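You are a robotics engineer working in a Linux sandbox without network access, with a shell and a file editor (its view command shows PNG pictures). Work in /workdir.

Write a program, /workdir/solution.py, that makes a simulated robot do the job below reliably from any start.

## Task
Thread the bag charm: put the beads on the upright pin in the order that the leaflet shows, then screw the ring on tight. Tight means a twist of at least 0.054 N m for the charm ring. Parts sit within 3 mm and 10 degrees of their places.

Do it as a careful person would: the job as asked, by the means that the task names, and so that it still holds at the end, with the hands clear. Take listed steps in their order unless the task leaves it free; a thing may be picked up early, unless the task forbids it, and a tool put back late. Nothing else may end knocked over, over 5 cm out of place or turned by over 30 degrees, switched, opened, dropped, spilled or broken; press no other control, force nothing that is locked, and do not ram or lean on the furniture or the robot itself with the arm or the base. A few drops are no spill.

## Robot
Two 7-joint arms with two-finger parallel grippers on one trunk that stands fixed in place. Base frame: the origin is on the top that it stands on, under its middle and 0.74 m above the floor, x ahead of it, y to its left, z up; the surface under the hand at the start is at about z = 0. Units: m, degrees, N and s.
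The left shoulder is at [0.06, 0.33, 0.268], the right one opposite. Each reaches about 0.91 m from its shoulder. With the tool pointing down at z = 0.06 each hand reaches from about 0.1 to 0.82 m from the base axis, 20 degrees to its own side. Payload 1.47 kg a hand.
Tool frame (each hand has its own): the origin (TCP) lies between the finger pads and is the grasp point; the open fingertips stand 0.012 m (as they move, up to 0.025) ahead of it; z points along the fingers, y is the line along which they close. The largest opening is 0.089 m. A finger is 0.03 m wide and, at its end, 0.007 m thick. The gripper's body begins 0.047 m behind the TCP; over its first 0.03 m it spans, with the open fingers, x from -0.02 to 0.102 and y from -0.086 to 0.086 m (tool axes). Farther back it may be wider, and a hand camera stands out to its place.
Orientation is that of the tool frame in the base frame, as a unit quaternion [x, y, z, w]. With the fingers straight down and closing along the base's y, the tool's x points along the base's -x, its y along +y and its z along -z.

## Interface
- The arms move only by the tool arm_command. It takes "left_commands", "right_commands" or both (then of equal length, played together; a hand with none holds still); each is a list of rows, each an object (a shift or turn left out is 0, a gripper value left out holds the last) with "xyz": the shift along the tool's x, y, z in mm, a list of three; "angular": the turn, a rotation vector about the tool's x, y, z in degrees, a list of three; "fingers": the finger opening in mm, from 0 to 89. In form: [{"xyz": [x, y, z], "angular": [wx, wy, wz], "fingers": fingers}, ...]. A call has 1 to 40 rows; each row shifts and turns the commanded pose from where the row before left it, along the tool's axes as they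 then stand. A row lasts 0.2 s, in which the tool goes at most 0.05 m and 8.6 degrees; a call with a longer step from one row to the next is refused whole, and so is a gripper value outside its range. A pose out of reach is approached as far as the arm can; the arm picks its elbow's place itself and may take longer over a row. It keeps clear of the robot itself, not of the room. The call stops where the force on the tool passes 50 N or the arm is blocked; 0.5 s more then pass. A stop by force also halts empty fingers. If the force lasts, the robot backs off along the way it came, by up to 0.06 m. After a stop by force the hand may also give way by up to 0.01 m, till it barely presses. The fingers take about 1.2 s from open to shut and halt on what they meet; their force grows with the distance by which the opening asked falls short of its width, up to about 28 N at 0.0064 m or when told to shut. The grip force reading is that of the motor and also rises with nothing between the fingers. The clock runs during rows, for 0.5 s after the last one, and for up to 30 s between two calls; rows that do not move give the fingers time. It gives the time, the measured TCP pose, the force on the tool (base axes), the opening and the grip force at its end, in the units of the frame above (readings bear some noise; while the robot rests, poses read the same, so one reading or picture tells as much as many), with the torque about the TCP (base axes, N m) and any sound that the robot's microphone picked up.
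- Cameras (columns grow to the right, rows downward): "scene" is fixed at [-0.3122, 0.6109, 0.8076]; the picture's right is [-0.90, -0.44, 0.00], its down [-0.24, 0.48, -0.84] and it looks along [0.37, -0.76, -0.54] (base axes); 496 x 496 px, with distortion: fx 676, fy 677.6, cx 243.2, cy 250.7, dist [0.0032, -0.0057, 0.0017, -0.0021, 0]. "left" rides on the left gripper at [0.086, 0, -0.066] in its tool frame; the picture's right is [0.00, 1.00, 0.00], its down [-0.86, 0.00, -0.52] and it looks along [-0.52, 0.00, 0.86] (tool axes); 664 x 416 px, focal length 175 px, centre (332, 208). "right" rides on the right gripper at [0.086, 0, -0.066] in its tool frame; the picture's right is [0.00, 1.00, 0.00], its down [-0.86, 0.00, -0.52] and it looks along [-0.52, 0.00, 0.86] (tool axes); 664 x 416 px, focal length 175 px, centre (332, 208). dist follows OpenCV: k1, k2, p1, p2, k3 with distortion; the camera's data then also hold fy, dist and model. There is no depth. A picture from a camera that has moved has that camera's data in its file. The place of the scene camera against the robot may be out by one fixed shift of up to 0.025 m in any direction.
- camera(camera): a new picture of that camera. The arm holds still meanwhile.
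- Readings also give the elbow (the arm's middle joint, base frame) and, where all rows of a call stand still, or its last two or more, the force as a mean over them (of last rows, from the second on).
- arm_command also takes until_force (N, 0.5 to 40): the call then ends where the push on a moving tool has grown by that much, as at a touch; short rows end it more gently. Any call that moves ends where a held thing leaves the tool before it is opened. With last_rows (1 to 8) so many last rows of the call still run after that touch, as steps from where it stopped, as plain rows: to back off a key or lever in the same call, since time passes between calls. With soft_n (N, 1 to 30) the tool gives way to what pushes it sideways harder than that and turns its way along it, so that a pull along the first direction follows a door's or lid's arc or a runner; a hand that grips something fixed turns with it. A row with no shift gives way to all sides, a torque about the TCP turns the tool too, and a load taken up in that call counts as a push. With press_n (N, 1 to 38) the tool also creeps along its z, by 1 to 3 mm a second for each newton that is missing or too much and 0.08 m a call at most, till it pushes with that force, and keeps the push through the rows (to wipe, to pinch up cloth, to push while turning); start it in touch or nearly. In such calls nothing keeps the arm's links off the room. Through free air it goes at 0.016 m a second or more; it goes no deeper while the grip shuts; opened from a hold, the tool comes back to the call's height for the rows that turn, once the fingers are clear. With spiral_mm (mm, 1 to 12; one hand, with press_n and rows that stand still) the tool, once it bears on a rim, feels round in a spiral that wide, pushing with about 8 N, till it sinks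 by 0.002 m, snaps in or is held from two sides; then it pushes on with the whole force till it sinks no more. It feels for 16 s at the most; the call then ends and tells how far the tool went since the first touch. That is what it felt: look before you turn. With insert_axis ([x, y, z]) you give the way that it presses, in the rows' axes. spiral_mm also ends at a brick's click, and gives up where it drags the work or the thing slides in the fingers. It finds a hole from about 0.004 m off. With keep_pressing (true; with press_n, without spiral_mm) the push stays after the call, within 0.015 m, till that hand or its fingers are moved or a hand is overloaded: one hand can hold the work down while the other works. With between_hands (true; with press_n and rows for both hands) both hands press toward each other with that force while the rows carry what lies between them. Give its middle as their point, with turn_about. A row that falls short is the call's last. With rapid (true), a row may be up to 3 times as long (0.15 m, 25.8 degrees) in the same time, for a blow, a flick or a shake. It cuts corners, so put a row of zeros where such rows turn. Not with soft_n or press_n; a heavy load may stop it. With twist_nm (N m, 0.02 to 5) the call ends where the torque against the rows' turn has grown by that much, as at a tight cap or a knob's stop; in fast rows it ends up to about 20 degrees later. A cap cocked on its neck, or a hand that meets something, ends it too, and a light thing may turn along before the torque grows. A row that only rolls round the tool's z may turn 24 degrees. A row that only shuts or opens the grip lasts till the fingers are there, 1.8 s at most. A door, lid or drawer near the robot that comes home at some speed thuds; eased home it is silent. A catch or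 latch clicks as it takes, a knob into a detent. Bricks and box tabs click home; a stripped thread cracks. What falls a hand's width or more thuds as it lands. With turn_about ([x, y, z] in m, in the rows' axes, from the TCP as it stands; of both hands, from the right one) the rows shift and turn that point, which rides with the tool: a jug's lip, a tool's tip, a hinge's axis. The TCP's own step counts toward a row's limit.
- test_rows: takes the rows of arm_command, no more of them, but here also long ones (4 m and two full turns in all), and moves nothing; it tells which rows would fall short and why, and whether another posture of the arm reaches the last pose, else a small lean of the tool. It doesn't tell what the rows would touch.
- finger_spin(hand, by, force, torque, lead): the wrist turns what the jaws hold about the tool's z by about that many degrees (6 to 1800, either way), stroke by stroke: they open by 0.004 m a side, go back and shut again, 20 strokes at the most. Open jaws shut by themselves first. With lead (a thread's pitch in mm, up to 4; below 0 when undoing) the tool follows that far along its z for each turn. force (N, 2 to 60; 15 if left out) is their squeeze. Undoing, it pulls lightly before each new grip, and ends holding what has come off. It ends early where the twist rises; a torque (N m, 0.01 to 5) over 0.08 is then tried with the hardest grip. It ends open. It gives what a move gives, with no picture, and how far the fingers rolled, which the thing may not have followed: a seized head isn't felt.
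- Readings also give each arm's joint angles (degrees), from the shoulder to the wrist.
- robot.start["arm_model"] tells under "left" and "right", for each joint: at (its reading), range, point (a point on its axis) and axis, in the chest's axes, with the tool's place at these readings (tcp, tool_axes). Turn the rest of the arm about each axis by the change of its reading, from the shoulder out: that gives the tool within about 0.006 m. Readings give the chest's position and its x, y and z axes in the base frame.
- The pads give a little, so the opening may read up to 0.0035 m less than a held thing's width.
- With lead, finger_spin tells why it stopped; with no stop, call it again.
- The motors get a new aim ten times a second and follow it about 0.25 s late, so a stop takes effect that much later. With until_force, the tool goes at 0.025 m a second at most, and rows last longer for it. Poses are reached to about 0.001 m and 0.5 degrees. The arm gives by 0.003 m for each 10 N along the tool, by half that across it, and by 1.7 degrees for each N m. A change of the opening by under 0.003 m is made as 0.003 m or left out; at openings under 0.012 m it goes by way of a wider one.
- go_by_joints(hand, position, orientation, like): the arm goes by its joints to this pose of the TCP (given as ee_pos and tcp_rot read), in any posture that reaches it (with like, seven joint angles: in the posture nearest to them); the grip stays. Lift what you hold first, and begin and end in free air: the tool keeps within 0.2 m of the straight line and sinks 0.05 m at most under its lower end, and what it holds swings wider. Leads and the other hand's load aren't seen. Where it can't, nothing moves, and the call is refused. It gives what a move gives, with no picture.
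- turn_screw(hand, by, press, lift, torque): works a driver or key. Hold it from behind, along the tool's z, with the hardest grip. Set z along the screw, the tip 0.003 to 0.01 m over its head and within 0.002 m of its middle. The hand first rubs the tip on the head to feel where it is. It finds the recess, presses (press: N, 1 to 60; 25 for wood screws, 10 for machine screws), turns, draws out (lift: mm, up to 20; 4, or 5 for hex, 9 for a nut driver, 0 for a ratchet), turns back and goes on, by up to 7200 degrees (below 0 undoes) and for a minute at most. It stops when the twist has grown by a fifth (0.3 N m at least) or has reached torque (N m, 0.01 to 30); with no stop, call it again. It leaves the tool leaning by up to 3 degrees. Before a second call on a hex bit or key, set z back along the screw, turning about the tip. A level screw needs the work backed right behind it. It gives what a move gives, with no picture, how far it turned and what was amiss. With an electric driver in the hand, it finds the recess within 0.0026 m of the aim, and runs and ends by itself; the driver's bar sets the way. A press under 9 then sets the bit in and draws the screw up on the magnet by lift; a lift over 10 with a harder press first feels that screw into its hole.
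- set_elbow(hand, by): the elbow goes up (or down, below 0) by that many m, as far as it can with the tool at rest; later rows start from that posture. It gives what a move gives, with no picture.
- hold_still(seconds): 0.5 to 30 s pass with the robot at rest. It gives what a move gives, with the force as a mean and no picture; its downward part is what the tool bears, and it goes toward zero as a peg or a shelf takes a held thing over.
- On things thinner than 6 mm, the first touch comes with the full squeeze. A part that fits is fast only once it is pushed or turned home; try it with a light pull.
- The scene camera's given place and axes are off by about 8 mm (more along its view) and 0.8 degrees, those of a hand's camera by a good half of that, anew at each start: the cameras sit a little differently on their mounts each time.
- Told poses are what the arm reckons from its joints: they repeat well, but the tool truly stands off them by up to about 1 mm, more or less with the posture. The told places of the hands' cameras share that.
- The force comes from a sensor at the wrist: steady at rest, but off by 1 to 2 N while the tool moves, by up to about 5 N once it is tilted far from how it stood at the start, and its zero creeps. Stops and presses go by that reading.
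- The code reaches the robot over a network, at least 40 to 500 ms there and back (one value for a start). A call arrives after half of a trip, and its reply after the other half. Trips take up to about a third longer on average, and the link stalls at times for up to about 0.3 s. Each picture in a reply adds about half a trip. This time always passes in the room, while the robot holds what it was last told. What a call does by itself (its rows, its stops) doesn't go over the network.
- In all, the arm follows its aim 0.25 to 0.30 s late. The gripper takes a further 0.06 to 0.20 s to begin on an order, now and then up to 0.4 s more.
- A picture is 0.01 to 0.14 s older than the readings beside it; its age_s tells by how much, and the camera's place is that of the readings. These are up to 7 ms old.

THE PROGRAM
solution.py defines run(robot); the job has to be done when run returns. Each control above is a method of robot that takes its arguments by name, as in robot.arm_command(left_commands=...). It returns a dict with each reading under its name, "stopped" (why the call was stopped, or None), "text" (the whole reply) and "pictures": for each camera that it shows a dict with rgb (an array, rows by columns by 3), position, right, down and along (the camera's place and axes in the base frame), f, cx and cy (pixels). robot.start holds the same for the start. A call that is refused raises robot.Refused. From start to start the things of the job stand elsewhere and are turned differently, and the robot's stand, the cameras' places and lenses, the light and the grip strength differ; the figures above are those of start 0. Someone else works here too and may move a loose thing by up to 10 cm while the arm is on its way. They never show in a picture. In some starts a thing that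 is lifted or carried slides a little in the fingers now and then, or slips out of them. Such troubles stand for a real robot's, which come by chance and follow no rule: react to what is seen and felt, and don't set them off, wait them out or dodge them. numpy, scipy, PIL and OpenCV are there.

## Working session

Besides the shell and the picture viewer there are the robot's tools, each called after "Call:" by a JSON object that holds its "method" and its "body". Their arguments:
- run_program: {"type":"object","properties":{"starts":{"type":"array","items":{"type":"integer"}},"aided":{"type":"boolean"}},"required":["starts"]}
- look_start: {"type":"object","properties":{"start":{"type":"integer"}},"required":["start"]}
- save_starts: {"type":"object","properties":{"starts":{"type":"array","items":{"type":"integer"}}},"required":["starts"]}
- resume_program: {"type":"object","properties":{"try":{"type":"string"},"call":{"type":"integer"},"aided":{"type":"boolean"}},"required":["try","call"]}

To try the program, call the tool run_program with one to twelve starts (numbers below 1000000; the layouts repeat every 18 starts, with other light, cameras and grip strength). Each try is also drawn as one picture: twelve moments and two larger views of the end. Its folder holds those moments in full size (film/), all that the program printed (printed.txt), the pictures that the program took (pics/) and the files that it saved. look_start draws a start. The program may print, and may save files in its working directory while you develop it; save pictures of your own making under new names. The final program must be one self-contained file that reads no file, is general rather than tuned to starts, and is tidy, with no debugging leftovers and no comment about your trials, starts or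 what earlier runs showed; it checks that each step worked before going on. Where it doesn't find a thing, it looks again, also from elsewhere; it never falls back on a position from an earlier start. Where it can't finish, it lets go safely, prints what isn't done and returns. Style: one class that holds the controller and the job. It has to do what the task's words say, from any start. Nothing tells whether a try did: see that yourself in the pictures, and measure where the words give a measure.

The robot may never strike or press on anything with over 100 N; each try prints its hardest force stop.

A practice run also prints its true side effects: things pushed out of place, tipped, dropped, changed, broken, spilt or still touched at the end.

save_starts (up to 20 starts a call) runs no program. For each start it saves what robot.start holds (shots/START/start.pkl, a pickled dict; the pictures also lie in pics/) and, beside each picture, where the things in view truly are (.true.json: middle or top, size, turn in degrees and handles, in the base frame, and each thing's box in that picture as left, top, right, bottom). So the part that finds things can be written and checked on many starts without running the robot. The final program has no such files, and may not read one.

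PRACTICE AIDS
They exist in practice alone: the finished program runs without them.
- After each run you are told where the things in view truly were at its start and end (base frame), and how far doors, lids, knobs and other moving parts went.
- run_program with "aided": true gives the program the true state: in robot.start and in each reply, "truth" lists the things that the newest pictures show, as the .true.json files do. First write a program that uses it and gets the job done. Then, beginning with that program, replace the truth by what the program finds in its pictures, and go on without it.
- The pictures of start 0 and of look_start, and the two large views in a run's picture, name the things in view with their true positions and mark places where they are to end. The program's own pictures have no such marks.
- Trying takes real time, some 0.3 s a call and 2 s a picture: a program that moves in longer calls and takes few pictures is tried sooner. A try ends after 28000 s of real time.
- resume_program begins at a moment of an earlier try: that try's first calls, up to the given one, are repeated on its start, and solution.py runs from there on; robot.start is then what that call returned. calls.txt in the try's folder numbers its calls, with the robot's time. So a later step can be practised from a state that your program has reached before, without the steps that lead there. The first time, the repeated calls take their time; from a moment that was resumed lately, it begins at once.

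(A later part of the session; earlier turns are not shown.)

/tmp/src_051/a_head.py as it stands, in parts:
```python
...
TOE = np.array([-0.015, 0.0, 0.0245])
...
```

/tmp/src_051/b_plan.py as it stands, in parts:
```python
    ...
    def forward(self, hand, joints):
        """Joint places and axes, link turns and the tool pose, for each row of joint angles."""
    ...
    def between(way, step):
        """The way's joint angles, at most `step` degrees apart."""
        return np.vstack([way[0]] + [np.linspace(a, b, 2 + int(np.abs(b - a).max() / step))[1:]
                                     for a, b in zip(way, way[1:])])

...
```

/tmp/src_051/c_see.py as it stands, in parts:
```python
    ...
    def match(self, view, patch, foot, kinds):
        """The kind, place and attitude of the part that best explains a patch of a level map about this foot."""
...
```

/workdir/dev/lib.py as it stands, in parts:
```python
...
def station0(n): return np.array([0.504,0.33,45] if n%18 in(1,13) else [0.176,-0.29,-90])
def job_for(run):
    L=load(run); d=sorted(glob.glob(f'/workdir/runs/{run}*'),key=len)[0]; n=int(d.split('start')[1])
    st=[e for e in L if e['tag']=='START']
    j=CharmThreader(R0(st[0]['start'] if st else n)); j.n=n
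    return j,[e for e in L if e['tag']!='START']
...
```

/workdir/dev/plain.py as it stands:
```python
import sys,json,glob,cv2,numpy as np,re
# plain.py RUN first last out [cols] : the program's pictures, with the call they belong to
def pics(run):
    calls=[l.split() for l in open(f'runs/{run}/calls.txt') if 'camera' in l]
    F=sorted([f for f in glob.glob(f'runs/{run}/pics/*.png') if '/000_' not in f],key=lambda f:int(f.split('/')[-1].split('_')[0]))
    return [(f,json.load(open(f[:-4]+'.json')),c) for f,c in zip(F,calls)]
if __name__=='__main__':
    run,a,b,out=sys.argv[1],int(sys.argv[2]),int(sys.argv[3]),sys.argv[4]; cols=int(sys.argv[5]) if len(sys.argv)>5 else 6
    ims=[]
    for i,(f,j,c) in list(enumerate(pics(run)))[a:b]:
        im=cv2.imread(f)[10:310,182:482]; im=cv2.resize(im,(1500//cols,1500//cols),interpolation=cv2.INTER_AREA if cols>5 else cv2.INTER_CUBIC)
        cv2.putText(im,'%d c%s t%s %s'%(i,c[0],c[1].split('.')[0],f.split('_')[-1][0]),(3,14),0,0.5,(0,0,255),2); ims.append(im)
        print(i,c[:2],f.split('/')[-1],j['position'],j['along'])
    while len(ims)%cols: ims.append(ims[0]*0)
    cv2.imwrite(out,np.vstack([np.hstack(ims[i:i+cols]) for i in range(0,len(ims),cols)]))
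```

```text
truly, at the start (base frame, m): gold flat bead middle [0.214, -0.131, 0.01], turned -91.0 degrees; teal round bead middle [0.096, -0.41, 0.013], turned -90.0 degrees; white round bead middle [0.144, -0.142, 0.013], turned -86.0 degrees; pink square bead middle [0.217, -0.426, 0.013], turned -94.0 degrees; purple round bead middle [0.119, -0.199, 0.013], turned -75.0 degrees; white round bead middle [0.146, -0.39, 0.013], turned -98.0 degrees; red round bead middle [0.202, -0.166, 0.013], turned -89.0 degrees; gold flat bead middle [0.126, -0.424, 0.01], turned -94.0 degrees; charm ring middle [0.194, -0.382, 0.022], turned -73.0 degrees; bag charm leaflet middle [0.4, -0.178, 0.133], turned -71.0 degrees; pink gift box right front ear middle [0.047, -0.776, 0.002], turned to -0.0 degrees (shut 90.0, open 0.0); pink gift box wall top middle [0.156, -0.743, 0.002], turned to -0.0 degrees (shut 90.0, open 0.0); pink gift box inner wall middle [0.156, -0.713, 0.002], turned to -0.0 degrees (shut 90.0, open 0.0); powder compact middle [0.086, -0.62, 0.009], turned -90.0 degrees; pink gift box front wall middle [0.156, -0.774, 0.002], turned to -0.0 degrees (shut 90.0, open 0.0); pink gift box right side middle [0.047, -0.868, 0.002], turned to -0.0 degrees (shut 90.0, open 0.0)
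truly, at the end (base frame, m): gold flat bead middle [0.175, -0.29, 0.037], turned -121.0 degrees; teal round bead middle [0.176, -0.29, 0.048], turned -50.0 degrees; white round bead middle [0.176, -0.291, 0.103], turned 117.0 degrees; pink square bead middle [0.176, -0.291, 0.075], turned 0.0 degrees; purple round bead middle [0.176, -0.291, 0.089], turned -105.0 degrees; white round bead middle [0.176, -0.291, 0.062], turned -70.0 degrees; red round bead middle [0.176, -0.29, 0.117], turned -64.0 degrees; gold flat bead middle [0.176, -0.291, 0.128], turned -106.0 degrees; charm ring middle [0.176, -0.29, 0.15], turned -6.0 degrees; charm pin middle [0.176, -0.29, 0.073], turned -91.0 degrees; black round bead middle [0.156, -0.19, 0.013], turned -90.0 degrees; yellow square bead middle [0.156, -0.44, 0.013], turned -90.0 degrees; bag charm leaflet middle [0.4, -0.178, 0.133], turned -71.0 degrees; mascara carton middle [0.206, -0.62, 0.009], turned -87.0 degrees; powder compact middle [0.086, -0.62, 0.009], turned -90.0 degrees
truly, parts that move: pink gift box right front ear turns from 90 (shut) to 0 (open) degrees: -0 at the start, -0 to -0 on the way, -0 at the end; pink gift box wall top turns from 90 (shut) to 0 (open) degrees: -0 at the start, -0 to -0 on the way, -0 at the end; pink gift box inner wall turns from 90 (shut) to 0 (open) degrees: -0 at the start, -0 to -0 on the way, -0 at the end; pink gift box front wall turns from 90 (shut) to 0 (open) degrees: -0 at the start, -0 to -0 on the way, -0 at the end; pink gift box right side turns from 90 (shut) to 0 (open) degrees: -0 at the start, -0 to -0 on the way, -0 at the end; pink gift box left front ear turns from 90 (shut) to 0 (open) degrees: -0 at the start, -0 to -0 on the way, -0 at the end
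Done: the beads are on the pin, and the ring bore a twist of 0.12 N m.

start 94: the program ran to its end; ended at 1040 s after 481 calls; force stops 0; side effects: none; picture: runs/052_start94/film.png
truly, at the start (base frame, m): gold flat bead middle [0.203, -0.149, 0.01], turned -84.0 degrees; teal round bead middle [0.096, -0.419, 0.013], turned -66.0 degrees; pink square bead middle [0.186, -0.454, 0.013], turned -89.0 degrees; white round bead middle [0.145, -0.405, 0.013], turned -76.0 degrees; red round bead middle [0.201, -0.198, 0.013], turned -111.0 degrees; gold flat bead middle [0.113, -0.453, 0.01], turned -85.0 degrees; charm ring middle [0.21, -0.405, 0.022], turned -103.0 degrees; pink gift box right front ear middle [0.047, -0.776, 0.002], turned to -0.0 degrees (shut 90.0, open 0.0); powder compact middle [0.086, -0.62, 0.009], turned -90.0 degrees; pink gift box wall top middle [0.156, -0.743, 0.002], turned to -0.0 degrees (shut 90.0, open 0.0); bag charm leaflet middle [0.352, -0.212, 0.133], turned -89.0 degrees; pink gift box inner wall middle [0.156, -0.713, 0.002], turned to -0.0 degrees (shut 90.0, open 0.0); pink gift box front wall middle [0.156, -0.774, 0.002], turned to -0.0 degrees (shut 90.0, open 0.0); pink gift box right side middle [0.047, -0.868, 0.002], turned to -0.0 degrees (shut 90.0, open 0.0); mascara carton middle [0.206, -0.62, 0.009], turned -87.0 degrees; pink gift box middle [0.156, -0.868, 0.002], turned 180.0 degrees
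truly, at the end (base frame, m): gold flat bead middle [0.177, -0.29, 0.037], turned -154.0 degrees; teal round bead middle [0.176, -0.29, 0.048], turned 83.0 degrees; white round bead middle [0.176, -0.29, 0.062], turned -56.0 degrees; pink square bead middle [0.175, -0.29, 0.075], turned 90.0 degrees; purple round bead middle [0.176, -0.29, 0.089], turned -49.0 degrees; white round bead middle [0.176, -0.291, 0.103], turned -49.0 degrees; red round bead middle [0.176, -0.29, 0.117], turned -126.0 degrees; gold flat bead middle [0.176, -0.291, 0.128], turned -95.0 degrees; charm ring middle [0.176, -0.29, 0.15], turned 82.0 degrees; charm pin middle [0.176, -0.29, 0.073], turned -91.0 degrees; bag charm leaflet middle [0.352, -0.212, 0.133], turned -89.0 degrees; yellow square bead middle [0.156, -0.44, 0.013], turned -90.0 degrees; mascara carton middle [0.206, -0.62, 0.009], turned -87.0 degrees; powder compact middle [0.086, -0.62, 0.009], turned -90.0 degrees
truly, parts that move: pink gift box right front ear turns from 90 (shut) to 0 (open) degrees: -0 at the start, -0 to -0 on the way, -0 at the end; pink gift box wall top turns from 90 (shut) to 0 (open) degrees: -0 at the start, -0 to -0 on the way, -0 at the end; pink gift box inner wall turns from 90 (shut) to 0 (open) degrees: -0 at the start, -0 to -0 on the way, -0 at the end; pink gift box front wall turns from 90 (shut) to 0 (open) degrees: -0 at the start, -0 to -0 on the way, -0 at the end; pink gift box right side turns from 90 (shut) to 0 (open) degrees: -0 at the start, -0 to -0 on the way, -0 at the end; pink gift box left front ear turns from 90 (shut) to 0 (open) degrees: -0 at the start, -0 to -0 on the way, -0 at the end
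Done: the beads are on the pin, and the ring bore a twist of 0.13 N m.

start 95: the program ran to its end; ended at 1550 s after 656 calls; force stops 0; side effects: chm bead3 on the floor; picture: runs/052_start95/film.png
truly, at the start (base frame, m): gold flat bead middle [0.197, -0.134, 0.01], turned -91.0 degrees; teal round bead middle [0.096, -0.406, 0.013], turned -81.0 degrees; white round bead middle [0.144, -0.152, 0.013], turned -113.0 degrees; pink square bead middle [0.192, -0.447, 0.013], turned -90.0 degrees; purple round bead middle [0.096, -0.183, 0.013], turned -108.0 degrees; white round bead middle [0.164, -0.396, 0.013], turned -84.0 degrees; red round bead middle [0.2, -0.169, 0.013], turned -92.0 degrees; gold flat bead middle [0.107, -0.448, 0.01], turned -91.0 degrees; charm ring middle [0.203, -0.407, 0.022], turned -93.0 degrees; bag charm leaflet middle [0.367, -0.265, 0.133], turned -87.0 degrees; pink gift box right front ear middle [0.047, -0.776, 0.002], turned to -0.0 degrees (shut 90.0, open 0.0); powder compact middle [0.086, -0.62, 0.009], turned -90.0 degrees; pink gift box wall top middle [0.156, -0.743, 0.002], turned to -0.0 degrees (shut 90.0, open 0.0); pink gift box inner wall middle [0.156, -0.713, 0.002], turned to -0.0 degrees (shut 90.0, open 0.0); pink gift box front wall middle [0.156, -0.774, 0.002], turned to -0.0 degrees (shut 90.0, open 0.0); pink gift box right side middle [0.047, -0.868, 0.002], turned to -0.0 degrees (shut 90.0, open 0.0)
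truly, at the end (base frame, m): gold flat bead middle [0.176, -0.29, 0.037], turned -85.0 degrees; teal round bead middle [0.176, -0.29, 0.048], turned -59.0 degrees; white round bead middle [0.176, -0.291, 0.062], turned -28.0 degrees; purple round bead middle [0.096, -0.183, 0.013], turned -108.0 degrees; white round bead middle [0.164, -0.396, 0.013], turned -84.0 degrees; red round bead middle [0.2, -0.169, 0.013], turned -92.0 degrees; charm ring middle [0.203, -0.407, 0.022], turned -93.0 degrees; nail buffer block middle [0.002, 0.12, 0.045], turned -90.0 degrees; pink polish bottle middle [0.002, 0.19, 0.035], turned -90.0 degrees; pink gift box right front ear middle [0.047, -0.776, 0.002], turned to -0.0 degrees (shut 90.0, open 0.0); powder compact middle [0.086, -0.62, 0.009], turned -90.0 degrees; pink gift box right side middle [0.047, -0.868, 0.002], turned to -0.0 degrees (shut 90.0, open 0.0); pink gift box inner wall middle [0.156, -0.713, 0.002], turned to -0.0 degrees (shut 90.0, open 0.0); pink gift box wall top middle [0.156, -0.743, 0.002], turned to -0.0 degrees (shut 90.0, open 0.0); pink gift box front wall middle [0.156, -0.774, 0.002], turned to -0.0 degrees (shut 90.0, open 0.0); pink gift box right back ear middle [0.047, -0.961, 0.002], turned to 0.0 degrees (shut 90.0, open 0.0)
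truly, parts that move: pink gift box right front ear turns from 90 (shut) to 0 (open) degrees: -0 at the start, -0 to -0 on the way, -0 at the end; pink gift box wall top turns from 90 (shut) to 0 (open) degrees: -0 at the start, -0 to -0 on the way, -0 at the end; pink gift box inner wall turns from 90 (shut) to 0 (open) degrees: -0 at the start, -0 to -0 on the way, -0 at the end; pink gift box front wall turns from 90 (shut) to 0 (open) degrees: -0 at the start, -0 to -0 on the way, -0 at the end; pink gift box right side turns from 90 (shut) to 0 (open) degrees: -0 at the start, -0 to -0 on the way, -0 at the end; pink gift box left front ear turns from 90 (shut) to 0 (open) degrees: -0 at the start, -0 to -0 on the way, -0 at the end; pink gift box left side turns from 90 (shut) to 0 (open) degrees: -0 at the start, -0 to -0 on the way, -0 at the end; pink gift box back wall turns from 90 (shut) to 0 (open) degrees: -0 at the start, -0 to -0 on the way, -0 at the end
Not done: pink, purple, white, red, gold, ring, tightening the ring. Reason: no pink part is to be seen.

start 96: the program ran to its end; ended at 1100 s after 488 calls; force stops 0; side effects: none; picture: runs/052_start96/film.png
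truly, at the start (base frame, m): gold flat bead middle [0.19, -0.141, 0.01], turned -55.0 degrees; teal round bead middle [0.12, -0.415, 0.013], turned -101.0 degrees; white round bead middle [0.13, -0.128, 0.013], turned -92.0 degrees; pink square bead middle [0.191, -0.43, 0.013], turned -93.0 degrees; purple round bead middle [0.111, -0.17, 0.013], turned -96.0 degrees; white round bead middle [0.156, -0.39, 0.013], turned -90.0 degrees; red round bead middle [0.206, -0.19, 0.013], turned -90.0 degrees; gold flat bead middle [0.126, -0.452, 0.01], turned -92.0 degrees; charm ring middle [0.197, -0.393, 0.022], turned -99.0 degrees; bag charm leaflet middle [0.382, -0.234, 0.133], turned -106.0 degrees; pink gift box right front ear middle [0.047, -0.776, 0.002], turned to -0.0 degrees (shut 90.0, open 0.0); powder compact middle [0.086, -0.62, 0.009], turned -90.0 degrees; pink gift box wall top middle [0.156, -0.743, 0.002], turned to -0.0 degrees (shut 90.0, open 0.0); pink gift box inner wall middle [0.156, -0.713, 0.002], turned to -0.0 degrees (shut 90.0, open 0.0); pink gift box front wall middle [0.156, -0.774, 0.002], turned to -0.0 degrees (shut 90.0, open 0.0); pink gift box right side middle [0.047, -0.868, 0.002], turned to -0.0 degrees (shut 90.0, open 0.0)
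truly, at the end (base frame, m): gold flat bead middle [0.176, -0.289, 0.037], turned -26.0 degrees; teal round bead middle [0.176, -0.29, 0.048], turned 35.0 degrees; white round bead middle [0.176, -0.29, 0.062], turned -58.0 degrees; pink square bead middle [0.176, -0.289, 0.075], turned 89.0 degrees; purple round bead middle [0.176, -0.29, 0.089], turned -83.0 degrees; white round bead middle [0.176, -0.29, 0.103], turned 61.0 degrees; red round bead middle [0.175, -0.289, 0.117], turned -108.0 degrees; gold flat bead middle [0.175, -0.29, 0.128], turned 22.0 degrees; charm ring middle [0.176, -0.29, 0.15], turned 89.0 degrees; charm pin middle [0.176, -0.29, 0.073], turned -91.0 degrees; black round bead middle [0.156, -0.19, 0.013], turned -90.0 degrees; bag charm leaflet middle [0.382, -0.234, 0.133], turned -106.0 degrees; yellow square bead middle [0.156, -0.44, 0.013], turned -90.0 degrees; mascara carton middle [0.206, -0.62, 0.009], turned -87.0 degrees; powder compact middle [0.086, -0.62, 0.009], turned -90.0 degrees
truly, parts that move: pink gift box right front ear turns from 90 (shut) to 0 (open) degrees: -0 at the start, -0 to -0 on the way, -0 at the end; pink gift box wall top turns from 90 (shut) to 0 (open) degrees: -0 at the start, -0 to -0 on the way, -0 at the end; pink gift box inner wall turns from 90 (shut) to 0 (open) degrees: -0 at the start, -0 to -0 on the way, -0 at the end; pink gift box front wall turns from 90 (shut) to 0 (open) degrees: -0 at the start, -0 to -0 on the way, -0 at the end; pink gift box right side turns from 90 (shut) to 0 (open) degrees: -0 at the start, -0 to -0 on the way, -0 at the end; pink gift box left front ear turns from 90 (shut) to 0 (open) degrees: -0 at the start, -0 to -0 on the way, -0 at the end
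Done: the beads are on the pin, and the ring bore a twist of 0.10 N m.

start 97: the program ran to its end; ended at 1391 s after 518 calls; force stops 0; side effects: none; picture: runs/052_start97/film.png
truly, at the start (base frame, m): gold flat bead middle [0.191, -0.138, 0.01], turned -89.0 degrees; teal round bead middle [0.124, -0.398, 0.013], turned -85.0 degrees; white round bead middle [0.116, -0.154, 0.013], turned -85.0 degrees; pink square bead middle [0.215, -0.44, 0.013], turned -78.0 degrees; purple round bead middle [0.116, -0.193, 0.013], turned -95.0 degrees; white round bead middle [0.161, -0.38, 0.013], turned -99.0 degrees; red round bead middle [0.191, -0.189, 0.013], turned -90.0 degrees; gold flat bead middle [0.112, -0.434, 0.01], turned -114.0 degrees; charm ring middle [0.199, -0.381, 0.022], turned -79.0 degrees; bag charm leaflet middle [0.351, -0.198, 0.133], turned -86.0 degrees; pink gift box right front ear middle [0.047, -0.776, 0.002], turned to -0.0 degrees (shut 90.0, open 0.0); powder compact middle [0.086, -0.62, 0.009], turned -90.0 degrees; pink gift box wall top middle [0.156, -0.743, 0.002], turned to -0.0 degrees (shut 90.0, open 0.0); pink gift box inner wall middle [0.156, -0.713, 0.002], turned to -0.0 degrees (shut 90.0, open 0.0); pink gift box front wall middle [0.156, -0.774, 0.002], turned to -0.0 degrees (shut 90.0, open 0.0); pink gift box right side middle [0.047, -0.868, 0.002], turned to -0.0 degrees (shut 90.0, open 0.0)
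truly, at the end (base frame, m): gold flat bead middle [0.176, -0.29, 0.037], turned -157.0 degrees; teal round bead middle [0.176, -0.29, 0.048], turned -83.0 degrees; white round bead middle [0.177, -0.29, 0.062], turned -112.0 degrees; pink square bead middle [0.176, -0.29, 0.075], turned 88.0 degrees; purple round bead middle [0.176, -0.29, 0.089], turned -61.0 degrees; white round bead middle [0.176, -0.291, 0.103], turned -64.0 degrees; red round bead middle [0.176, -0.29, 0.117], turned 52.0 degrees; gold flat bead middle [0.176, -0.29, 0.128], turned -29.0 degrees; charm ring middle [0.176, -0.29, 0.15], turned 71.0 degrees; charm pin middle [0.176, -0.29, 0.073], turned -91.0 degrees; bag charm leaflet middle [0.351, -0.198, 0.133], turned -86.0 degrees; black round bead middle [0.156, -0.19, 0.013], turned -90.0 degrees; yellow square bead middle [0.156, -0.44, 0.013], turned -90.0 degrees; mascara carton middle [0.206, -0.62, 0.009], turned -87.0 degrees; pink gift box left front ear middle [0.265, -0.776, 0.002], turned to -0.0 degrees (shut 90.0, open 0.0); gift box leaflet middle [0.475, -0.91, 0.133], turned -90.0 degrees
truly, parts that move: pink gift box right front ear turns from 90 (shut) to 0 (open) degrees: -0 at the start, -0 to -0 on the way, -0 at the end; pink gift box wall top turns from 90 (shut) to 0 (open) degrees: -0 at the start, -0 to -0 on the way, -0 at the end; pink gift box inner wall turns from 90 (shut) to 0 (open) degrees: -0 at the start, -0 to -0 on the way, -0 at the end; pink gift box front wall turns from 90 (shut) to 0 (open) degrees: -0 at the start, -0 to -0 on the way, -0 at the end; pink gift box right side turns from 90 (shut) to 0 (open) degrees: -0 at the start, -0 to -0 on the way, -0 at the end; pink gift box left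 front ear turns from 90 (shut) to 0 (open) degrees: -0 at the start, -0 to -0 on the way, -0 at the end
Done: the beads are on the pin, and the ring bore a twist of 0.13 N m.
```

```bash
cd /workdir && cat > dev/seq.py <<'E'
import sys; sys.path.insert(0,'dev')
from plain import *
for d in sorted(glob.glob('runs/%s_start*'%sys.argv[1]),key=lambda d:int(d.split('start')[1])):
    n=int(d.split('start')[1]); pin=np.array([0.504,0.33] if n%18 in(1,13) else [0.176,-0.29]); s=''
    for f,j,c in pics(d[5:]):
        p=np.array(j['position']); r=np.linalg.norm(p[:2]-pin)
        s+='s' if r<0.075 and 0.22<p[2]<0.25 else 'p' if p[2]<0.2 else 'L'
    print(n,s)
E
python dev/seq.py 052; python dev/plain.py 052_start91 5 15 /tmp/a.png 10; python dev/plain.py 052_start95 11 21 /tmp/b.png 10; python -c "
import cv2,numpy as np; cv2.imwrite('/tmp/m.png',np.vstack([cv2.imread('/tmp/a.png'),cv2.imread('/tmp/b.png')]))"; cat dev/falls.py dev/drops.py | head -70
```

```text
86 LLLpssppppsspLpspppppsspsspsspsspsspsspss
87 LLLpsspsspssppppsspssppsspsspsspss
88 LLLLLLLpsspppsspsspsspsspsspsspsspss
89 LLLpsspsspssppsspsspsspsspsspss
90 LLLpsspsspsLLpsspsspssppppppppppppLLLsLLLLLLLLLLLLLLpppppppLLLLpppppppppLLLLLppLpppsspsspsspss
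91 LLLpsspsLLLsLLLLLLLLLLLLLLLLLLLLLLLLLLLLLLLLLLLLLLLLLLLLLLLLLLLLLLLLLLLLLLLLLLLLLLLLLLL
92 LLLpsspsspssppsspsspsspsspsspss
93 LLLpsspsspsLpsspsspsspppsspsspsspss
94 LLLpLpsspsspsspsspsspsspsspsspss
95 LLLpssLpsspppsspLLLLLLLLLLLLLLLLLLLLLLLLLLLLLLLLLLLLLLLLLLLLLLLsLLLLLLLLLLLLLLLLLLLLLLLLLLLLLLLL
96 LLLpsspsspsspsspsspsspppsspsspss
97 LLLpsspsspssppsspsspssppsppppppsspsspss
5 ['31', '63.0'] 039_left.png [0.5344, 0.283, 0.2468] [0.0262, 0.24, -0.9704]
6 ['53', '114.0'] 069_left.png [0.6071, 0.3666, 0.1867] [0.172, -0.1634, -0.9714]
7 ['72', '146.1'] 092_left.png [0.5027, 0.3016, 0.2462] [0.1978, 0.1325, -0.9712]
8 ['78', '159.8'] 099_left.png [0.6367, 0.2299, 0.2471] [0.06, 0.2348, -0.9702]
9 ['82', '168.8'] 104_left.png [0.7327, 0.3169, 0.2467] [0.1588, 0.1793, -0.9709]
10 ['89', '184.3'] 113_left.png [0.5452, 0.4727, 0.2462] [-0.0036, -0.2398, -0.9709]
11 ['95', '197.6'] 120_left.png [0.4713, 0.3728, 0.2467] [0.178, 0.1627, -0.9705]
12 ['100', '208.7'] 126_left.png [0.6489, 0.4599, 0.2466] [0.1555, -0.1736, -0.9725]
13 ['105', '221.3'] 132_left.png [0.4064, 0.2255, 0.2465] [0.1757, 0.1642, -0.9706]
14 ['111', '234.6'] 139_left.png [0.6279, 0.3763, 0.2458] [-0.0472, 0.2387, -0.97]
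11 ['113', '249.2'] 141_left.png [0.1589, -0.1199, 0.1867] [-0.1016, -0.2175, -0.9708]
12 ['119', '264.5'] 148_left.png [0.1463, -0.1568, 0.1863] [-0.2102, 0.1046, -0.9721]
13 ['133', '289.8'] 164_left.png [0.2288, -0.2701, 0.2462] [-0.1151, -0.2045, -0.9721]
14 ['135', '291.9'] 166_left.png [0.1677, -0.2331, 0.2465] [-0.1238, -0.2078, -0.9704]
15 ['155', '342.6'] 189_right.png [0.1894, -0.4845, 0.1847] [0.019, 0.2382, -0.9711]
16 ['178', '387.5'] 214_left.png [0.2572, -0.1507, 0.2465] [-0.0598, -0.2311, -0.9711]
17 ['183', '398.9'] 219_right.png [0.0515, -0.2259, 0.2449] [0.2238, -0.0831, -0.9711]
18 ['191', '416.7'] 228_right.png [0.2325, -0.4528, 0.2451] [-0.012, 0.2343, -0.9721]
19 ['195', '426.6'] 233_right.png [0.1157, -0.4412, 0.2452] [0.0954, 0.2178, -0.9714]
20 ['199', '435.7'] 237_right.png [0.2735, -0.2932, 0.2443] [-0.0872, 0.2222, -0.9711]
import sys,re; sys.path.insert(0,'dev')
from lib import *
for f in sorted(glob.glob('runs/0*/trace.txt')):
    if int(f[5:8])<int(sys.argv[1]): continue
    T=open(f).read().split('\n'); idx=[i for i,l in enumerate(T) if l=='SLIP']
    if not idx: continue
    try: j,L=job_for(f.split('/')[1])
    except Exception as e: print(f,'nolog'); continue
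    for i in idx:
        kind=[l for l in T[:i] if l.startswith('==')][-1][3:]
        mv=[re.match(r'  (arm|go_) ([lr]) n(\d+).*? t\d+ \[(.*?)\] F.*? w ([\d.-]+) \[(.*?)\](.*)',l) for l in T[:i]]; mv=[m for m in mv if m]
        m=mv[-1]; hand='left' if m[2]=='l' else 'right'; st=j.forward(hand,np.array([m[6].split()],float)); tool=st['tool'][0]
        toe=np.array(eval(m[4]))+tool@TOE; prev=np.array(eval([x for x in mv[:-1] if x[2]==m[2]][-1][4]))+tool@TOE; h=j.bearing(tool[:,1])+90
        k=[int(l.split()[1]) for l in T[i:] if l.startswith(' LOOK')]
        k0=[int(l.split()[1]) for l in T[:i] if l.startswith(' LOOK')]
        before=[p['at'] for q in k0[-6:] for p in tparts(L[q]['truth']) if p['kind']==kind]
        after=[p['at'] for q in k[:3] for p in tparts(L[q]['truth']) if p['kind']==kind and min([np.linalg.norm(p['at']-b) for b in before],default=1)>0.003]
        a=after[0] if after else None
        print(f[5:-10],kind,m[1],'prev',prev,'toe',toe,'h%d'%j.wrap(h),'->',a, a is not None and 'ahead %.3f left %.3f'%((a-toe)@j.level(h),(a-toe)@j.level(h+90)),m[7][:40])

class Dropper(Logged):
    def work(s):
        s.survey(); b=s.station[1]>0
        s.drops=dict(DROPS[int(b)]); s.needed=[k for k in ['gold','teal','white','pink','purple','white','red','gold','ring'] if k in s.drops]; s.needed=list(dict.fromkeys(s.needed))+['white' if not b else 'gold']
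        s.threaders=[hand for hand in HANDS if s.plans(hand,s.thread_routes("white"),OPENING)]
        while s.needed:
            try: s.put_on(s.needed[0])
            except RuntimeError as e: print(e)
            s.needed.pop(0); s.rise(); print()
            pickle.dump(s.log,open('log.pkl','wb'))
    def thread(s):
        d=s.drops.pop(s.held['kind'],None)
        if d is None: return super().thread()
        spots=list(s.free_spots()) if d[0]=='mat' else s.placed(np.array(d[0],float),s.station)[0]
        routes=[{'cost':abs(l-d[1])/10,'poses':[s.stance(p+z*UP,h,l) for z in (0.2,0.025)]} for p in spots for h in range(0,360,20) for l in (d[1],d[1]+12)]
        r=s.go_to([s.hand],routes,OPENING)
        if r is None: print('[nodrop]'); return super().thread()
        s.move(r['poses'][1]); s.release(); print('[DROP]',end=' '); s.say('DROP'); s.shift(0.03*UP)
        raise InterruptedError
Job=Dropper
TABLE=[(x,y,0) for x in (-0.2,0.2) for y in (0,-0.04)]
DROPS=[{'teal':('mat',-25),'white':(TABLE,-25),'pink':('mat',-5),'red':('mat',-20)},{'gold':('mat',-18),'pink':(TABLE,-5),'purple':(TABLE,-25),'red':([(0.022,0,0.018),(-0.022,0,0.018)],20)}]
```

View /tmp/m.png

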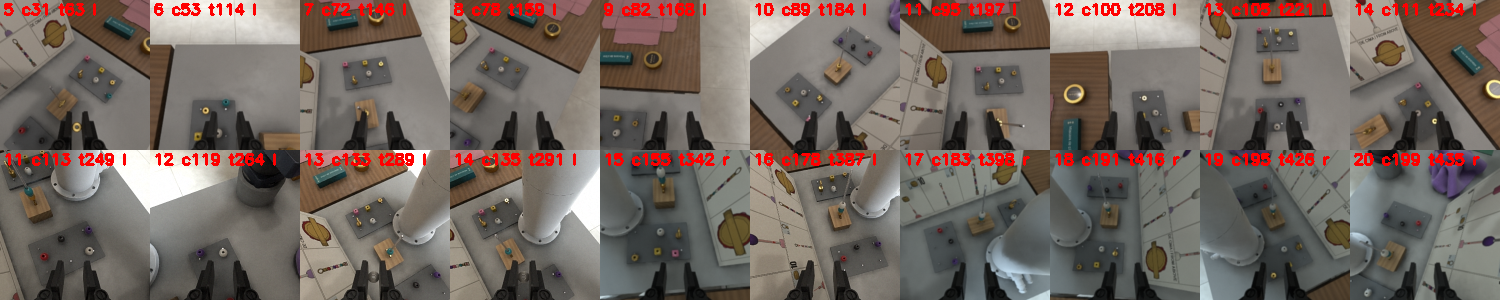

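```bash
cd /workdir && export OMP_NUM_THREADS=1 OPENBLAS_NUM_THREADS=1; sed -n 53,72p runs/052_start91/calls.txt | tr '\n' ';'; echo; sed -n 155,178p runs/052_start95/calls.txt | tr '\n' ';'; echo; python dev/falls.py 20 2>&1 | cut -c1-210
```

```text
53 114.0 s camera;54 115.7 s arm_command;55 117.7 s arm_command;56 120.4 s arm_command;57 121.8 s arm_command;58 123.3 s arm_command;59 124.8 s arm_command;60 126.0 s arm_command;61 128.1 s arm_command;62 129.7 s arm_command;63 130.6 s arm_command;64 131.8 s arm_command;65 132.7 s arm_command;66 134.8 s arm_command;67 136.7 s arm_command;68 138.1 s arm_command;69 140.3 s go_by_joints;70 142.1 s go_by_joints;71 146.0 s arm_command;72 146.1 s camera;
155 342.6 s camera;156 345.0 s arm_command;157 347.1 s arm_command;158 350.2 s arm_command;159 351.6 s arm_command;160 353.2 s arm_command;161 354.8 s arm_command;162 356.9 s arm_command;163 358.7 s arm_command;164 360.9 s arm_command;165 363.2 s go_by_joints;166 365.1 s go_by_joints;167 367.1 s go_by_joints;168 369.0 s go_by_joints;169 371.0 s go_by_joints;170 372.0 s arm_command;171 373.6 s arm_command;172 374.6 s arm_command;173 376.8 s arm_command;174 378.7 s arm_command;175 381.1 s go_by_joints;176 383.2 s go_by_joints;177 387.2 s arm_command;178 387.5 s camera;
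runs/022_start1/trace.txt nolog
runs/023_start11/trace.txt nolog
024_start11 purple arm prev [ 0.122 -0.181  0.067] toe [ 0.122 -0.182  0.19 ] h-129 -> [ 0.116 -0.265  0.008] ahead 0.068 left 0.049  ['heard: thud', 'stopped in row 7 (left
024_start15 teal arm prev [ 0.15  -0.382  0.007] toe [ 0.164 -0.392  0.011] h157 -> None False  
024_start7 gold go_ prev [ 0.157 -0.202  0.184] toe [ 0.159 -0.23   0.178] h9 -> None False  ['heard: thud', 'stopped (right hand): 
025_start1 gold arm prev [0.505 0.341 0.131] toe [0.505 0.342 0.137] h85 -> [0.505 0.33  0.037] ahead -0.012 left -0.001  ['stopped in row 1 (left hand): the hel
025_start15 gold arm prev [ 0.181 -0.351  0.11 ] toe [ 0.235 -0.306  0.111] h130 -> [ 0.238 -0.305  0.004] ahead -0.001 left -0.003  ['heard: thud', 'stopped in row 4 (righ
026_start10 teal arm prev [ 0.161 -0.23   0.111] toe [ 0.16 -0.23  0.16] h-109 -> [ 0.176 -0.196  0.014] ahead -0.038 left 0.003  ['heard: thud', 'stopped in row 3 (righ
026_start17 gold arm prev [ 0.174 -0.289  0.131] toe [ 0.185 -0.296  0.132] h149 -> [ 0.177 -0.29   0.037] ahead 0.010 left -0.001  ['stopped in row 18 (right hand): the h
026_start31 gold arm prev [0.459 0.29  0.19 ] toe [0.458 0.289 0.114] h76 -> [0.458 0.305 0.004] ahead 0.015 left 0.003  ['heard: thud', 'stopped in row 5 (left
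026_start8 teal arm prev [ 0.236 -0.283  0.16 ] toe [ 0.176 -0.291  0.155] h149 -> [ 0.282 -0.35   0.007] ahead -0.121 left -0.003  ['heard: thud', 'stopped in row 4 (righ
026_start8 white arm prev [ 0.23  -0.264  0.19 ] toe [ 0.23  -0.263  0.113] h-119 -> [0.443 0.127 0.007] ahead -0.444 left -0.010  ['heard: thud', 'stopped in row 5 (left
026_start9 teal go_ prev [ 0.19  -0.408  0.235] toe [ 0.193 -0.402  0.235] h12 -> [ 0.156 -0.337  0.007] ahead -0.022 left 0.072  ['heard: thud, thud', 'stopped (right h
029_start32 gold arm prev [ 0.209 -0.128  0.066] toe [ 0.21  -0.128  0.189] h-110 -> [ 0.263 -0.158  0.004] ahead 0.009 left 0.060  ['heard: thud', 'stopped in row 7 (left
029_start32 red arm prev [ 0.201 -0.198  0.038] toe [ 0.21  -0.182  0.056] h-119 -> [ 0.096 -0.269  0.007] ahead 0.133 left -0.055  ['stopped in row 4 (left hand): the hel
029_start34 gold arm prev [ 0.173 -0.289  0.131] toe [ 0.186 -0.297  0.132] h150 -> [ 0.176 -0.289  0.037] ahead 0.012 left -0.002  ['stopped in row 22 (right hand): the h
030_start25 gold go_ prev [ 0.204 -0.11   0.19 ] toe [ 0.227 -0.242  0.189] h-120 -> [ 0.244 -0.344  0.007] ahead 0.080 left 0.066  ['heard: thud', 'stopped (left hand): t
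030_start25 teal go_ prev [ 0.126 -0.46   0.181] toe [ 0.085 -0.468  0.179] h40 -> [ 0.054 -0.459  0.008] ahead -0.018 left 0.027  ['heard: thud', 'stopped (right hand): 
030_start25 gold arm prev [ 0.148 -0.118  0.17 ] toe [ 0.147 -0.118  0.144] h-119 -> [ 0.169 -0.128  0.01 ] ahead -0.002 left 0.024  ['heard: thud', 'stopped in row 2 (left
030_start25 gold arm prev [ 0.182 -0.101  0.066] toe [ 0.182 -0.102  0.119] h-115 -> [ 0.197 -0.033  0.004] ahead -0.069 left -0.016  ['stopped in row 4 (left hand): the hel
030_start25 gold arm prev [ 0.213 -0.016  0.075] toe [ 0.213 -0.015  0.166] h-130 -> [ 0.197 -0.042  0.004] ahead 0.031 left 0.005  ['heard: thud', 'stopped in row 5 (left
030_start39 white arm prev [ 0.143 -0.142  0.037] toe [ 0.168 -0.148  0.063] h165 -> [ 0.202 -0.244  0.007] ahead -0.057 left 0.085  ['stopped in row 6 (right hand): the he
030_start39 white go_ prev [ 0.15 -0.13  0.19] toe [ 0.194 -0.206  0.192] h-122 -> [ 0.163 -0.219  0.007] ahead 0.028 left -0.019  ['heard: thud', 'stopped (left hand): t
030_start44 teal arm prev [ 0.21  -0.34   0.109] toe [ 0.234 -0.273  0.11 ] h160 -> [ 0.307 -0.199  0.008] ahead -0.044 left -0.094  ['heard: thud', 'stopped in row 4 (righ
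030_start44 white arm prev [ 0.171 -0.228  0.11 ] toe [ 0.172 -0.227  0.16 ] h-119 -> [ 0.041 -0.262  0.008] ahead 0.095 left -0.096  ['heard: thud', 'stopped in row 3 (left
033_start32 red arm prev [ 0.041 -0.231  0.007] toe [ 0.058 -0.203  0.021] h-119 -> [ 0.043 -0.22   0.008] ahead 0.022 left -0.004  ['stopped in row 6 (right hand): the he
034_start44 white arm prev [ 0.141 -0.243  0.077] toe [ 0.14  -0.243  0.19 ] h98 -> [ 0.145 -0.208  0.014] ahead 0.034 left -0.010  ['heard: thud', 'stopped in row 6 (left
035_start52 gold go_ prev [ 0.18  -0.133  0.19 ] toe [ 0.19  -0.209  0.205] h-116 -> [ 0.182 -0.188  0.01 ] ahead -0.015 left -0.016  ['heard: thud', 'stopped (left hand): t
045_start71 ring arm prev [ 0.175 -0.121  0.174] toe [ 0.154 -0.14   0.022] h-140 -> [ 0.112 -0.137  0.011] ahead 0.030 left -0.029  
047_start63 ring arm prev [ 0.198 -0.388  0.014] toe [ 0.198 -0.387  0.043] h100 -> [ 0.184 -0.403  0.011] ahead -0.014 left 0.016  
047_start63 ring go_ prev [ 0.182 -0.45   0.189] toe [ 0.232 -0.396  0.207] h101 -> [ 0.127 -0.482  0.005] ahead -0.064 left 0.119  ['heard: thud', 'stopped (right hand): 
048_start63 ring go_ prev [ 0.176 -0.288  0.19 ] toe [ 0.199 -0.369  0.198] h-155 -> [ 0.3   -0.539  0.005] ahead -0.023 left 0.196  
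```

```bash
cd /workdir && cp solution.py /tmp/final_052.py && cat > solution.py <<'E'
import numpy as np
def run(robot):
    s=robot.start
    print(s['stopped'], [l for l in s['text'].split('\n') if 'heard' in l])
    for k in ('right_ee_pos','right_tcp_rot','right_grip_width','right_joint angles'): print(k,s[k])
E
export OMP_NUM_THREADS=1 OPENBLAS_NUM_THREADS=1; cat > dev/carries.py <<'E'
import sys,re; sys.path.insert(0,'dev')
from lib import *
from collections import Counter
out=[]
for f in sorted(glob.glob('runs/%s*/trace.txt'%sys.argv[1])):
    j,L=job_for(f.split('/')[1]); j.station=station0(j.n); seq=[]; last={}
    for l in open(f):
        if l.startswith('=='): kind=l[3:-1]
        m=re.match(r'  (arm|go_) ([lr]) n(\d+).*? t\d+ \[(.*?)\] F.*? w ([\d.-]+) \[(.*?)\](.*)',l)
        if not m: continue
        hand='left' if m[2]=='l' else 'right'; q=np.array(m[6].split(),float)
        if m[1]=='go_' and 0.01<float(m[5])<0.018: seq=(seq or [last[hand]])+[q]; h=hand
        elif seq and hand==h:
            st=j.forward(h,j.between(seq,3)); toe=st['tcp']+st['tool']@TOE
            out.append((len(seq)-1,np.linalg.norm(np.diff(toe,axis=0),axis=1).sum(),f[5:-10],kind,h[0],toe.min(0),toe.max(0),(seq[-1]-seq[0]).astype(int))); seq=[]
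        last[hand]=q
print(Counter(o[0] for o in out),np.percentile([o[1] for o in out],[25,50,75,90,100]))
for o in sorted(out,key=lambda o:-o[1])[:16]: print(o[0],'%.2f'%o[1],*o[2:])
E
python dev/carries.py 035
```

```text
Counter({1: 92, 4: 7, 2: 6, 5: 4, 6: 2}) [0.107 0.142 0.179 0.214 0.385]
4 0.39 035_start60 gold r [ 0.136 -0.48   0.184] [ 0.231 -0.261  0.314] [-51 -67 164   3 -21 -11  -5]
6 0.32 035_start61 pink r [ 0.21  -0.465  0.19 ] [ 0.24  -0.238  0.299] [ 19   0  86  15 -12  -4 295]
1 0.32 035_start52 teal r [ 0.151 -0.44   0.189] [ 0.25  -0.171  0.215] [ 16  27  69  -8  30  -1 -23]
6 0.30 035_start58 pink r [ 0.183 -0.485  0.189] [ 0.209 -0.242  0.279] [139  -9  -4   9 -35  -5 316]
5 0.30 035_start58 teal r [ 0.103 -0.466  0.188] [ 0.233 -0.247  0.236] [ 17  17  99  -1   6 -10 288]
4 0.27 035_start60 ring r [ 0.185 -0.426  0.188] [ 0.22  -0.246  0.286] [ 37  17  83  -8 -13   3 269]
5 0.27 035_start60 teal r [ 0.134 -0.458  0.187] [ 0.226 -0.256  0.24 ] [  1  11 103   1   6  -9 286]
5 0.25 035_start59 pink r [ 0.193 -0.476  0.188] [ 0.223 -0.241  0.214] [ 39   7  82   8 -14   0 284]
4 0.25 035_start60 pink r [ 0.19  -0.461  0.191] [ 0.225 -0.238  0.226] [ 18  10 100   5  -5  -2 267]
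2 0.24 035_start50 gold r [ 0.15  -0.452  0.19 ] [ 0.237 -0.25   0.194] [ 93  14 -11  -3  -9  -4   8]
2 0.23 035_start56 pink r [ 0.21  -0.455  0.192] [ 0.244 -0.24   0.2  ] [123   4 -34  10 -16  -2   3]
2 0.21 035_start50 pink r [ 0.207 -0.439  0.188] [ 0.24  -0.239  0.2  ] [119   9 -34   7 -17  -2   9]
1 0.21 035_start55 pink l [0.513 0.266 0.189] [0.606 0.45  0.193] [ 19 -13   1  18   9   5  21]
1 0.20 035_start56 white r [ 0.142 -0.345  0.188] [ 0.207 -0.159  0.192] [-15   2 -25 -11 -25  13 -16]
1 0.20 035_start56 gold r [ 0.203 -0.347  0.191] [ 0.217 -0.155  0.221] [ 48  -8 -68  -7 -47   8   0]
1 0.20 035_start55 white l [0.426 0.222 0.174] [0.547 0.377 0.193] [  0  -9 -41   6  38 -20  23]
```

Call:
{"method": "resume_program", "body": {"try": "052_start95", "call": 169}}

```text
start 95: the program ran to its end; ended at 371 s after 0 calls; force stops 0; side effects: chm bead3 on the floor; picture: runs/053_start95/film.png
truly, at the start (base frame, m): gold flat bead middle [0.197, -0.134, 0.01], turned -91.0 degrees; teal round bead middle [0.096, -0.406, 0.013], turned -81.0 degrees; white round bead middle [0.144, -0.152, 0.013], turned -113.0 degrees; pink square bead middle [0.192, -0.447, 0.013], turned -90.0 degrees; purple round bead middle [0.096, -0.183, 0.013], turned -108.0 degrees; white round bead middle [0.164, -0.396, 0.013], turned -84.0 degrees; red round bead middle [0.2, -0.169, 0.013], turned -92.0 degrees; gold flat bead middle [0.107, -0.448, 0.01], turned -91.0 degrees; charm ring middle [0.203, -0.407, 0.022], turned -93.0 degrees; bag charm leaflet middle [0.367, -0.265, 0.133], turned -87.0 degrees; pink gift box right front ear middle [0.047, -0.776, 0.002], turned to -0.0 degrees (shut 90.0, open 0.0); powder compact middle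 [0.086, -0.62, 0.009], turned -90.0 degrees; pink gift box wall top middle [0.156, -0.743, 0.002], turned to -0.0 degrees (shut 90.0, open 0.0); pink gift box inner wall middle [0.156, -0.713, 0.002], turned to -0.0 degrees (shut 90.0, open 0.0); pink gift box front wall middle [0.156, -0.774, 0.002], turned to -0.0 degrees (shut 90.0, open 0.0); pink gift box right side middle [0.047, -0.868, 0.002], turned to -0.0 degrees (shut 90.0, open 0.0)
truly, at the end (base frame, m): gold flat bead middle [0.176, -0.29, 0.037], turned -85.0 degrees; teal round bead middle [0.176, -0.29, 0.048], turned -59.0 degrees; white round bead middle [0.176, -0.291, 0.062], turned -28.0 degrees; purple round bead middle [0.096, -0.183, 0.013], turned -108.0 degrees; white round bead middle [0.164, -0.396, 0.013], turned -84.0 degrees; red round bead middle [0.2, -0.169, 0.013], turned -92.0 degrees; gold flat bead middle [0.107, -0.448, 0.01], turned -91.0 degrees; charm ring middle [0.203, -0.407, 0.022], turned -93.0 degrees; bag charm leaflet middle [0.367, -0.265, 0.133], turned -87.0 degrees; charm pin middle [0.176, -0.29, 0.073], turned -90.0 degrees; black round bead middle [0.156, -0.19, 0.013], turned -90.0 degrees; yellow square bead middle [0.156, -0.44, 0.013], turned -90.0 degrees; mascara carton middle [0.206, -0.62, 0.009], turned -87.0 degrees; powder compact middle [0.086, -0.62, 0.009], turned -90.0 degrees
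truly, parts that move: pink gift box right front ear turns from 90 (shut) to 0 (open) degrees: -0 at the start, -0 to -0 on the way, -0 at the end; pink gift box wall top turns from 90 (shut) to 0 (open) degrees: -0 at the start, -0 to -0 on the way, -0 at the end; pink gift box inner wall turns from 90 (shut) to 0 (open) degrees: -0 at the start, -0 to -0 on the way, -0 at the end; pink gift box front wall turns from 90 (shut) to 0 (open) degrees: -0 at the start, -0 to -0 on the way, -0 at the end; pink gift box right side turns from 90 (shut) to 0 (open) degrees: -0 at the start, -0 to -0 on the way, -0 at the end; pink gift box left front ear turns from 90 (shut) to 0 (open) degrees: -0 at the start, -0 to -0 on the way, -0 at the end
stopped (right hand): the held thing left the tool; the commanded pose is now the measured one ['heard: thud']
right_ee_pos [0.2295, -0.269, 0.2416]
right_tcp_rot [0.813, -0.478, 0.01, 0.332]
right_grip_width 0.0
right_joint angles [49.6, -28.4, -8.8, 142.6, -15.7, 102.9, 105.9]
```

```bash
cd /workdir && cp /tmp/final_052.py solution.py; python dev/plain.py 052_start90 22 85 /tmp/m.png 11 | awk '{print $1,$2,$5,$6,$7}' | tr -d "[]'," | tr '\n' ';'
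```

```text
22 228 0.2066 -0.2002 0.1804;23 232 0.1199 -0.1336 0.1605;24 236 0.2512 -0.3466 0.1596;25 240 0.2344 -0.1134 0.1618;26 247 0.232 -0.0945 0.1357;27 270 0.203 -0.1258 0.1864;28 274 0.1228 -0.0431 0.1673;29 278 0.2538 -0.2583 0.167;30 286 0.0516 -0.1729 0.1672;31 294 0.206 -0.0411 0.1674;32 298 0.3033 -0.143 0.1681;33 305 0.2848 -0.1602 0.1502;34 328 0.1055 -0.006 0.2472;35 335 0.2781 -0.2464 0.2456;36 339 0.2976 -0.0198 0.2458;37 343 0.1688 -0.2926 0.2469;38 350 0.3445 -0.1272 0.245;39 355 0.0769 0.066 0.2462;40 361 -0.0345 -0.2709 0.2447;41 365 -0.0561 -0.1278 0.2444;42 373 0.1595 -0.3921 0.2454;43 378 0.295 0.0865 0.2462;44 383 0.0644 -0.1477 0.2471;45 387 0.3488 -0.0016 0.2464;46 392 0.0758 0.1303 0.246;47 400 -0.1433 0.2231 0.2462;48 405 0.3137 -0.304 0.2458;49 411 -0.0728 0.1484 0.2466;50 419 0.2285 0.1142 0.2464;51 423 0.1439 0.2255 0.2458;52 428 0.2045 0.2227 0.1803;53 433 0.2086 0.3449 0.1622;54 437 0.2351 0.3256 0.1607;55 441 0.1094 0.107 0.1614;56 448 0.2201 0.2927 0.1642;57 455 0.2334 0.1196 0.1602;58 462 0.1936 0.2049 0.1779;59 467 0.3245 -0.3635 0.2451;60 477 -0.0887 0.2925 0.2467;61 484 0.3469 0.0626 0.2456;62 491 -0.0952 0.1272 0.2463;63 498 0.1343 0.1042 0.1617;64 513 0.2135 0.2989 0.1648;65 519 0.2245 0.2901 0.1641;66 532 0.0437 0.2115 0.1613;67 536 0.0496 0.206 0.1616;68 543 0.207 0.1091 0.1611;69 547 0.0533 0.1921 0.1731;70 551 0.0475 0.2086 0.1626;71 556 0.1183 0.1972 0.1727;72 577 0.1298 -0.4468 0.2446;73 584 -0.0579 0.243 0.2462;74 588 -0.164 -0.0361 0.2465;75 592 -0.0657 0.0769 0.246;76 596 -0.0743 0.0431 0.2465;77 604 0.1692 0.1857 0.179;78 617 0.2008 0.3205 0.1619;79 625 0.1547 0.3356 0.2089;80 633 0.0969 0.0871 0.1608;81 639 0.2071 0.2627 0.1645;82 665 0.2139 -0.1393 0.1858;83 677 0.231 -0.28 0.2456;84 679 0.1778 -0.2327 0.2468;
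```

View /tmp/m.png

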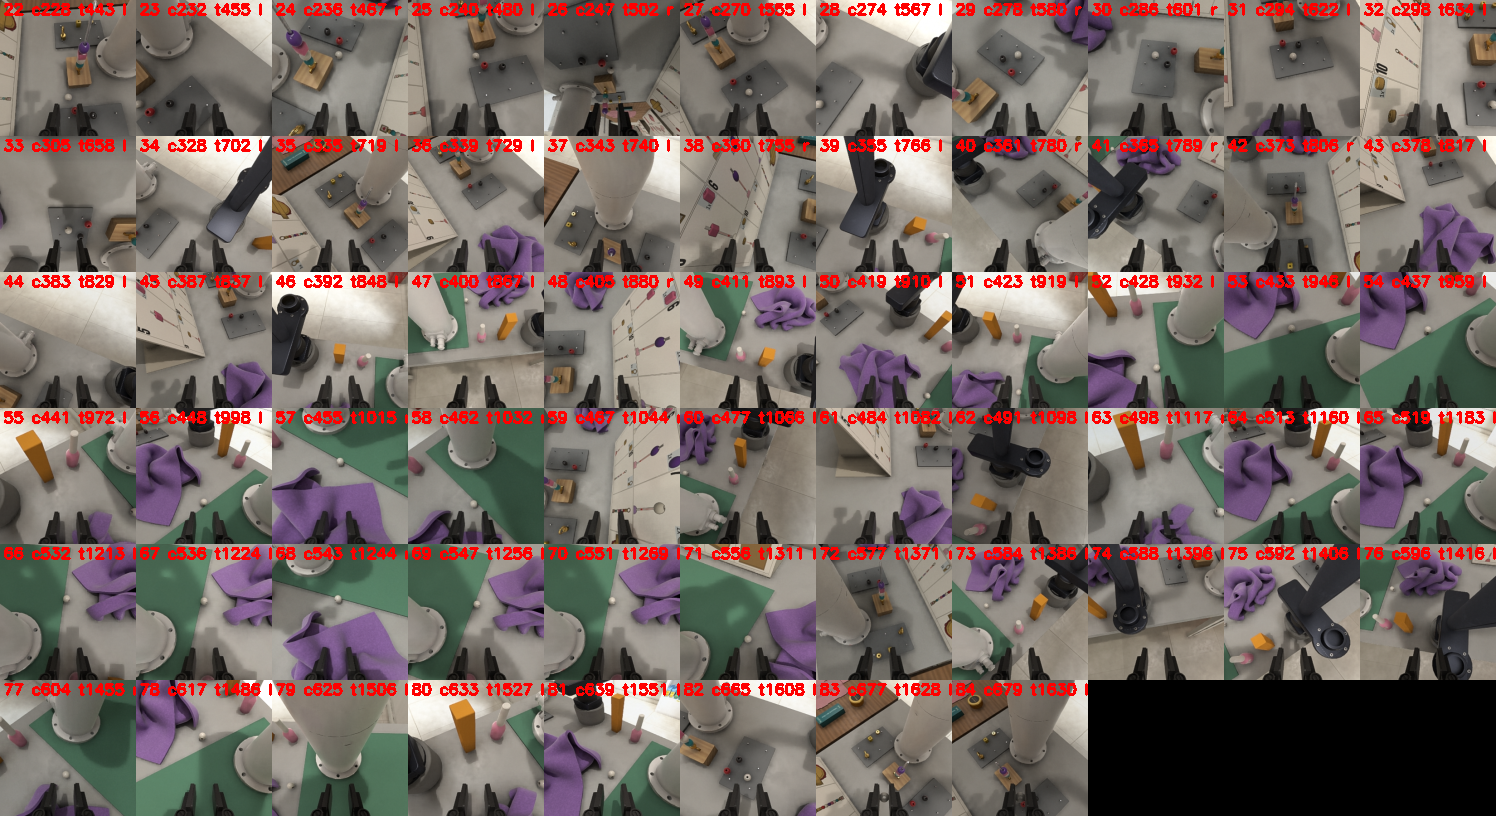

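```bash
cd /workdir && cat src/[a-z]_*.py | cmp - solution.py && cmp solution.py runs/052_start97/solution.py && echo same
```

```text
same
```

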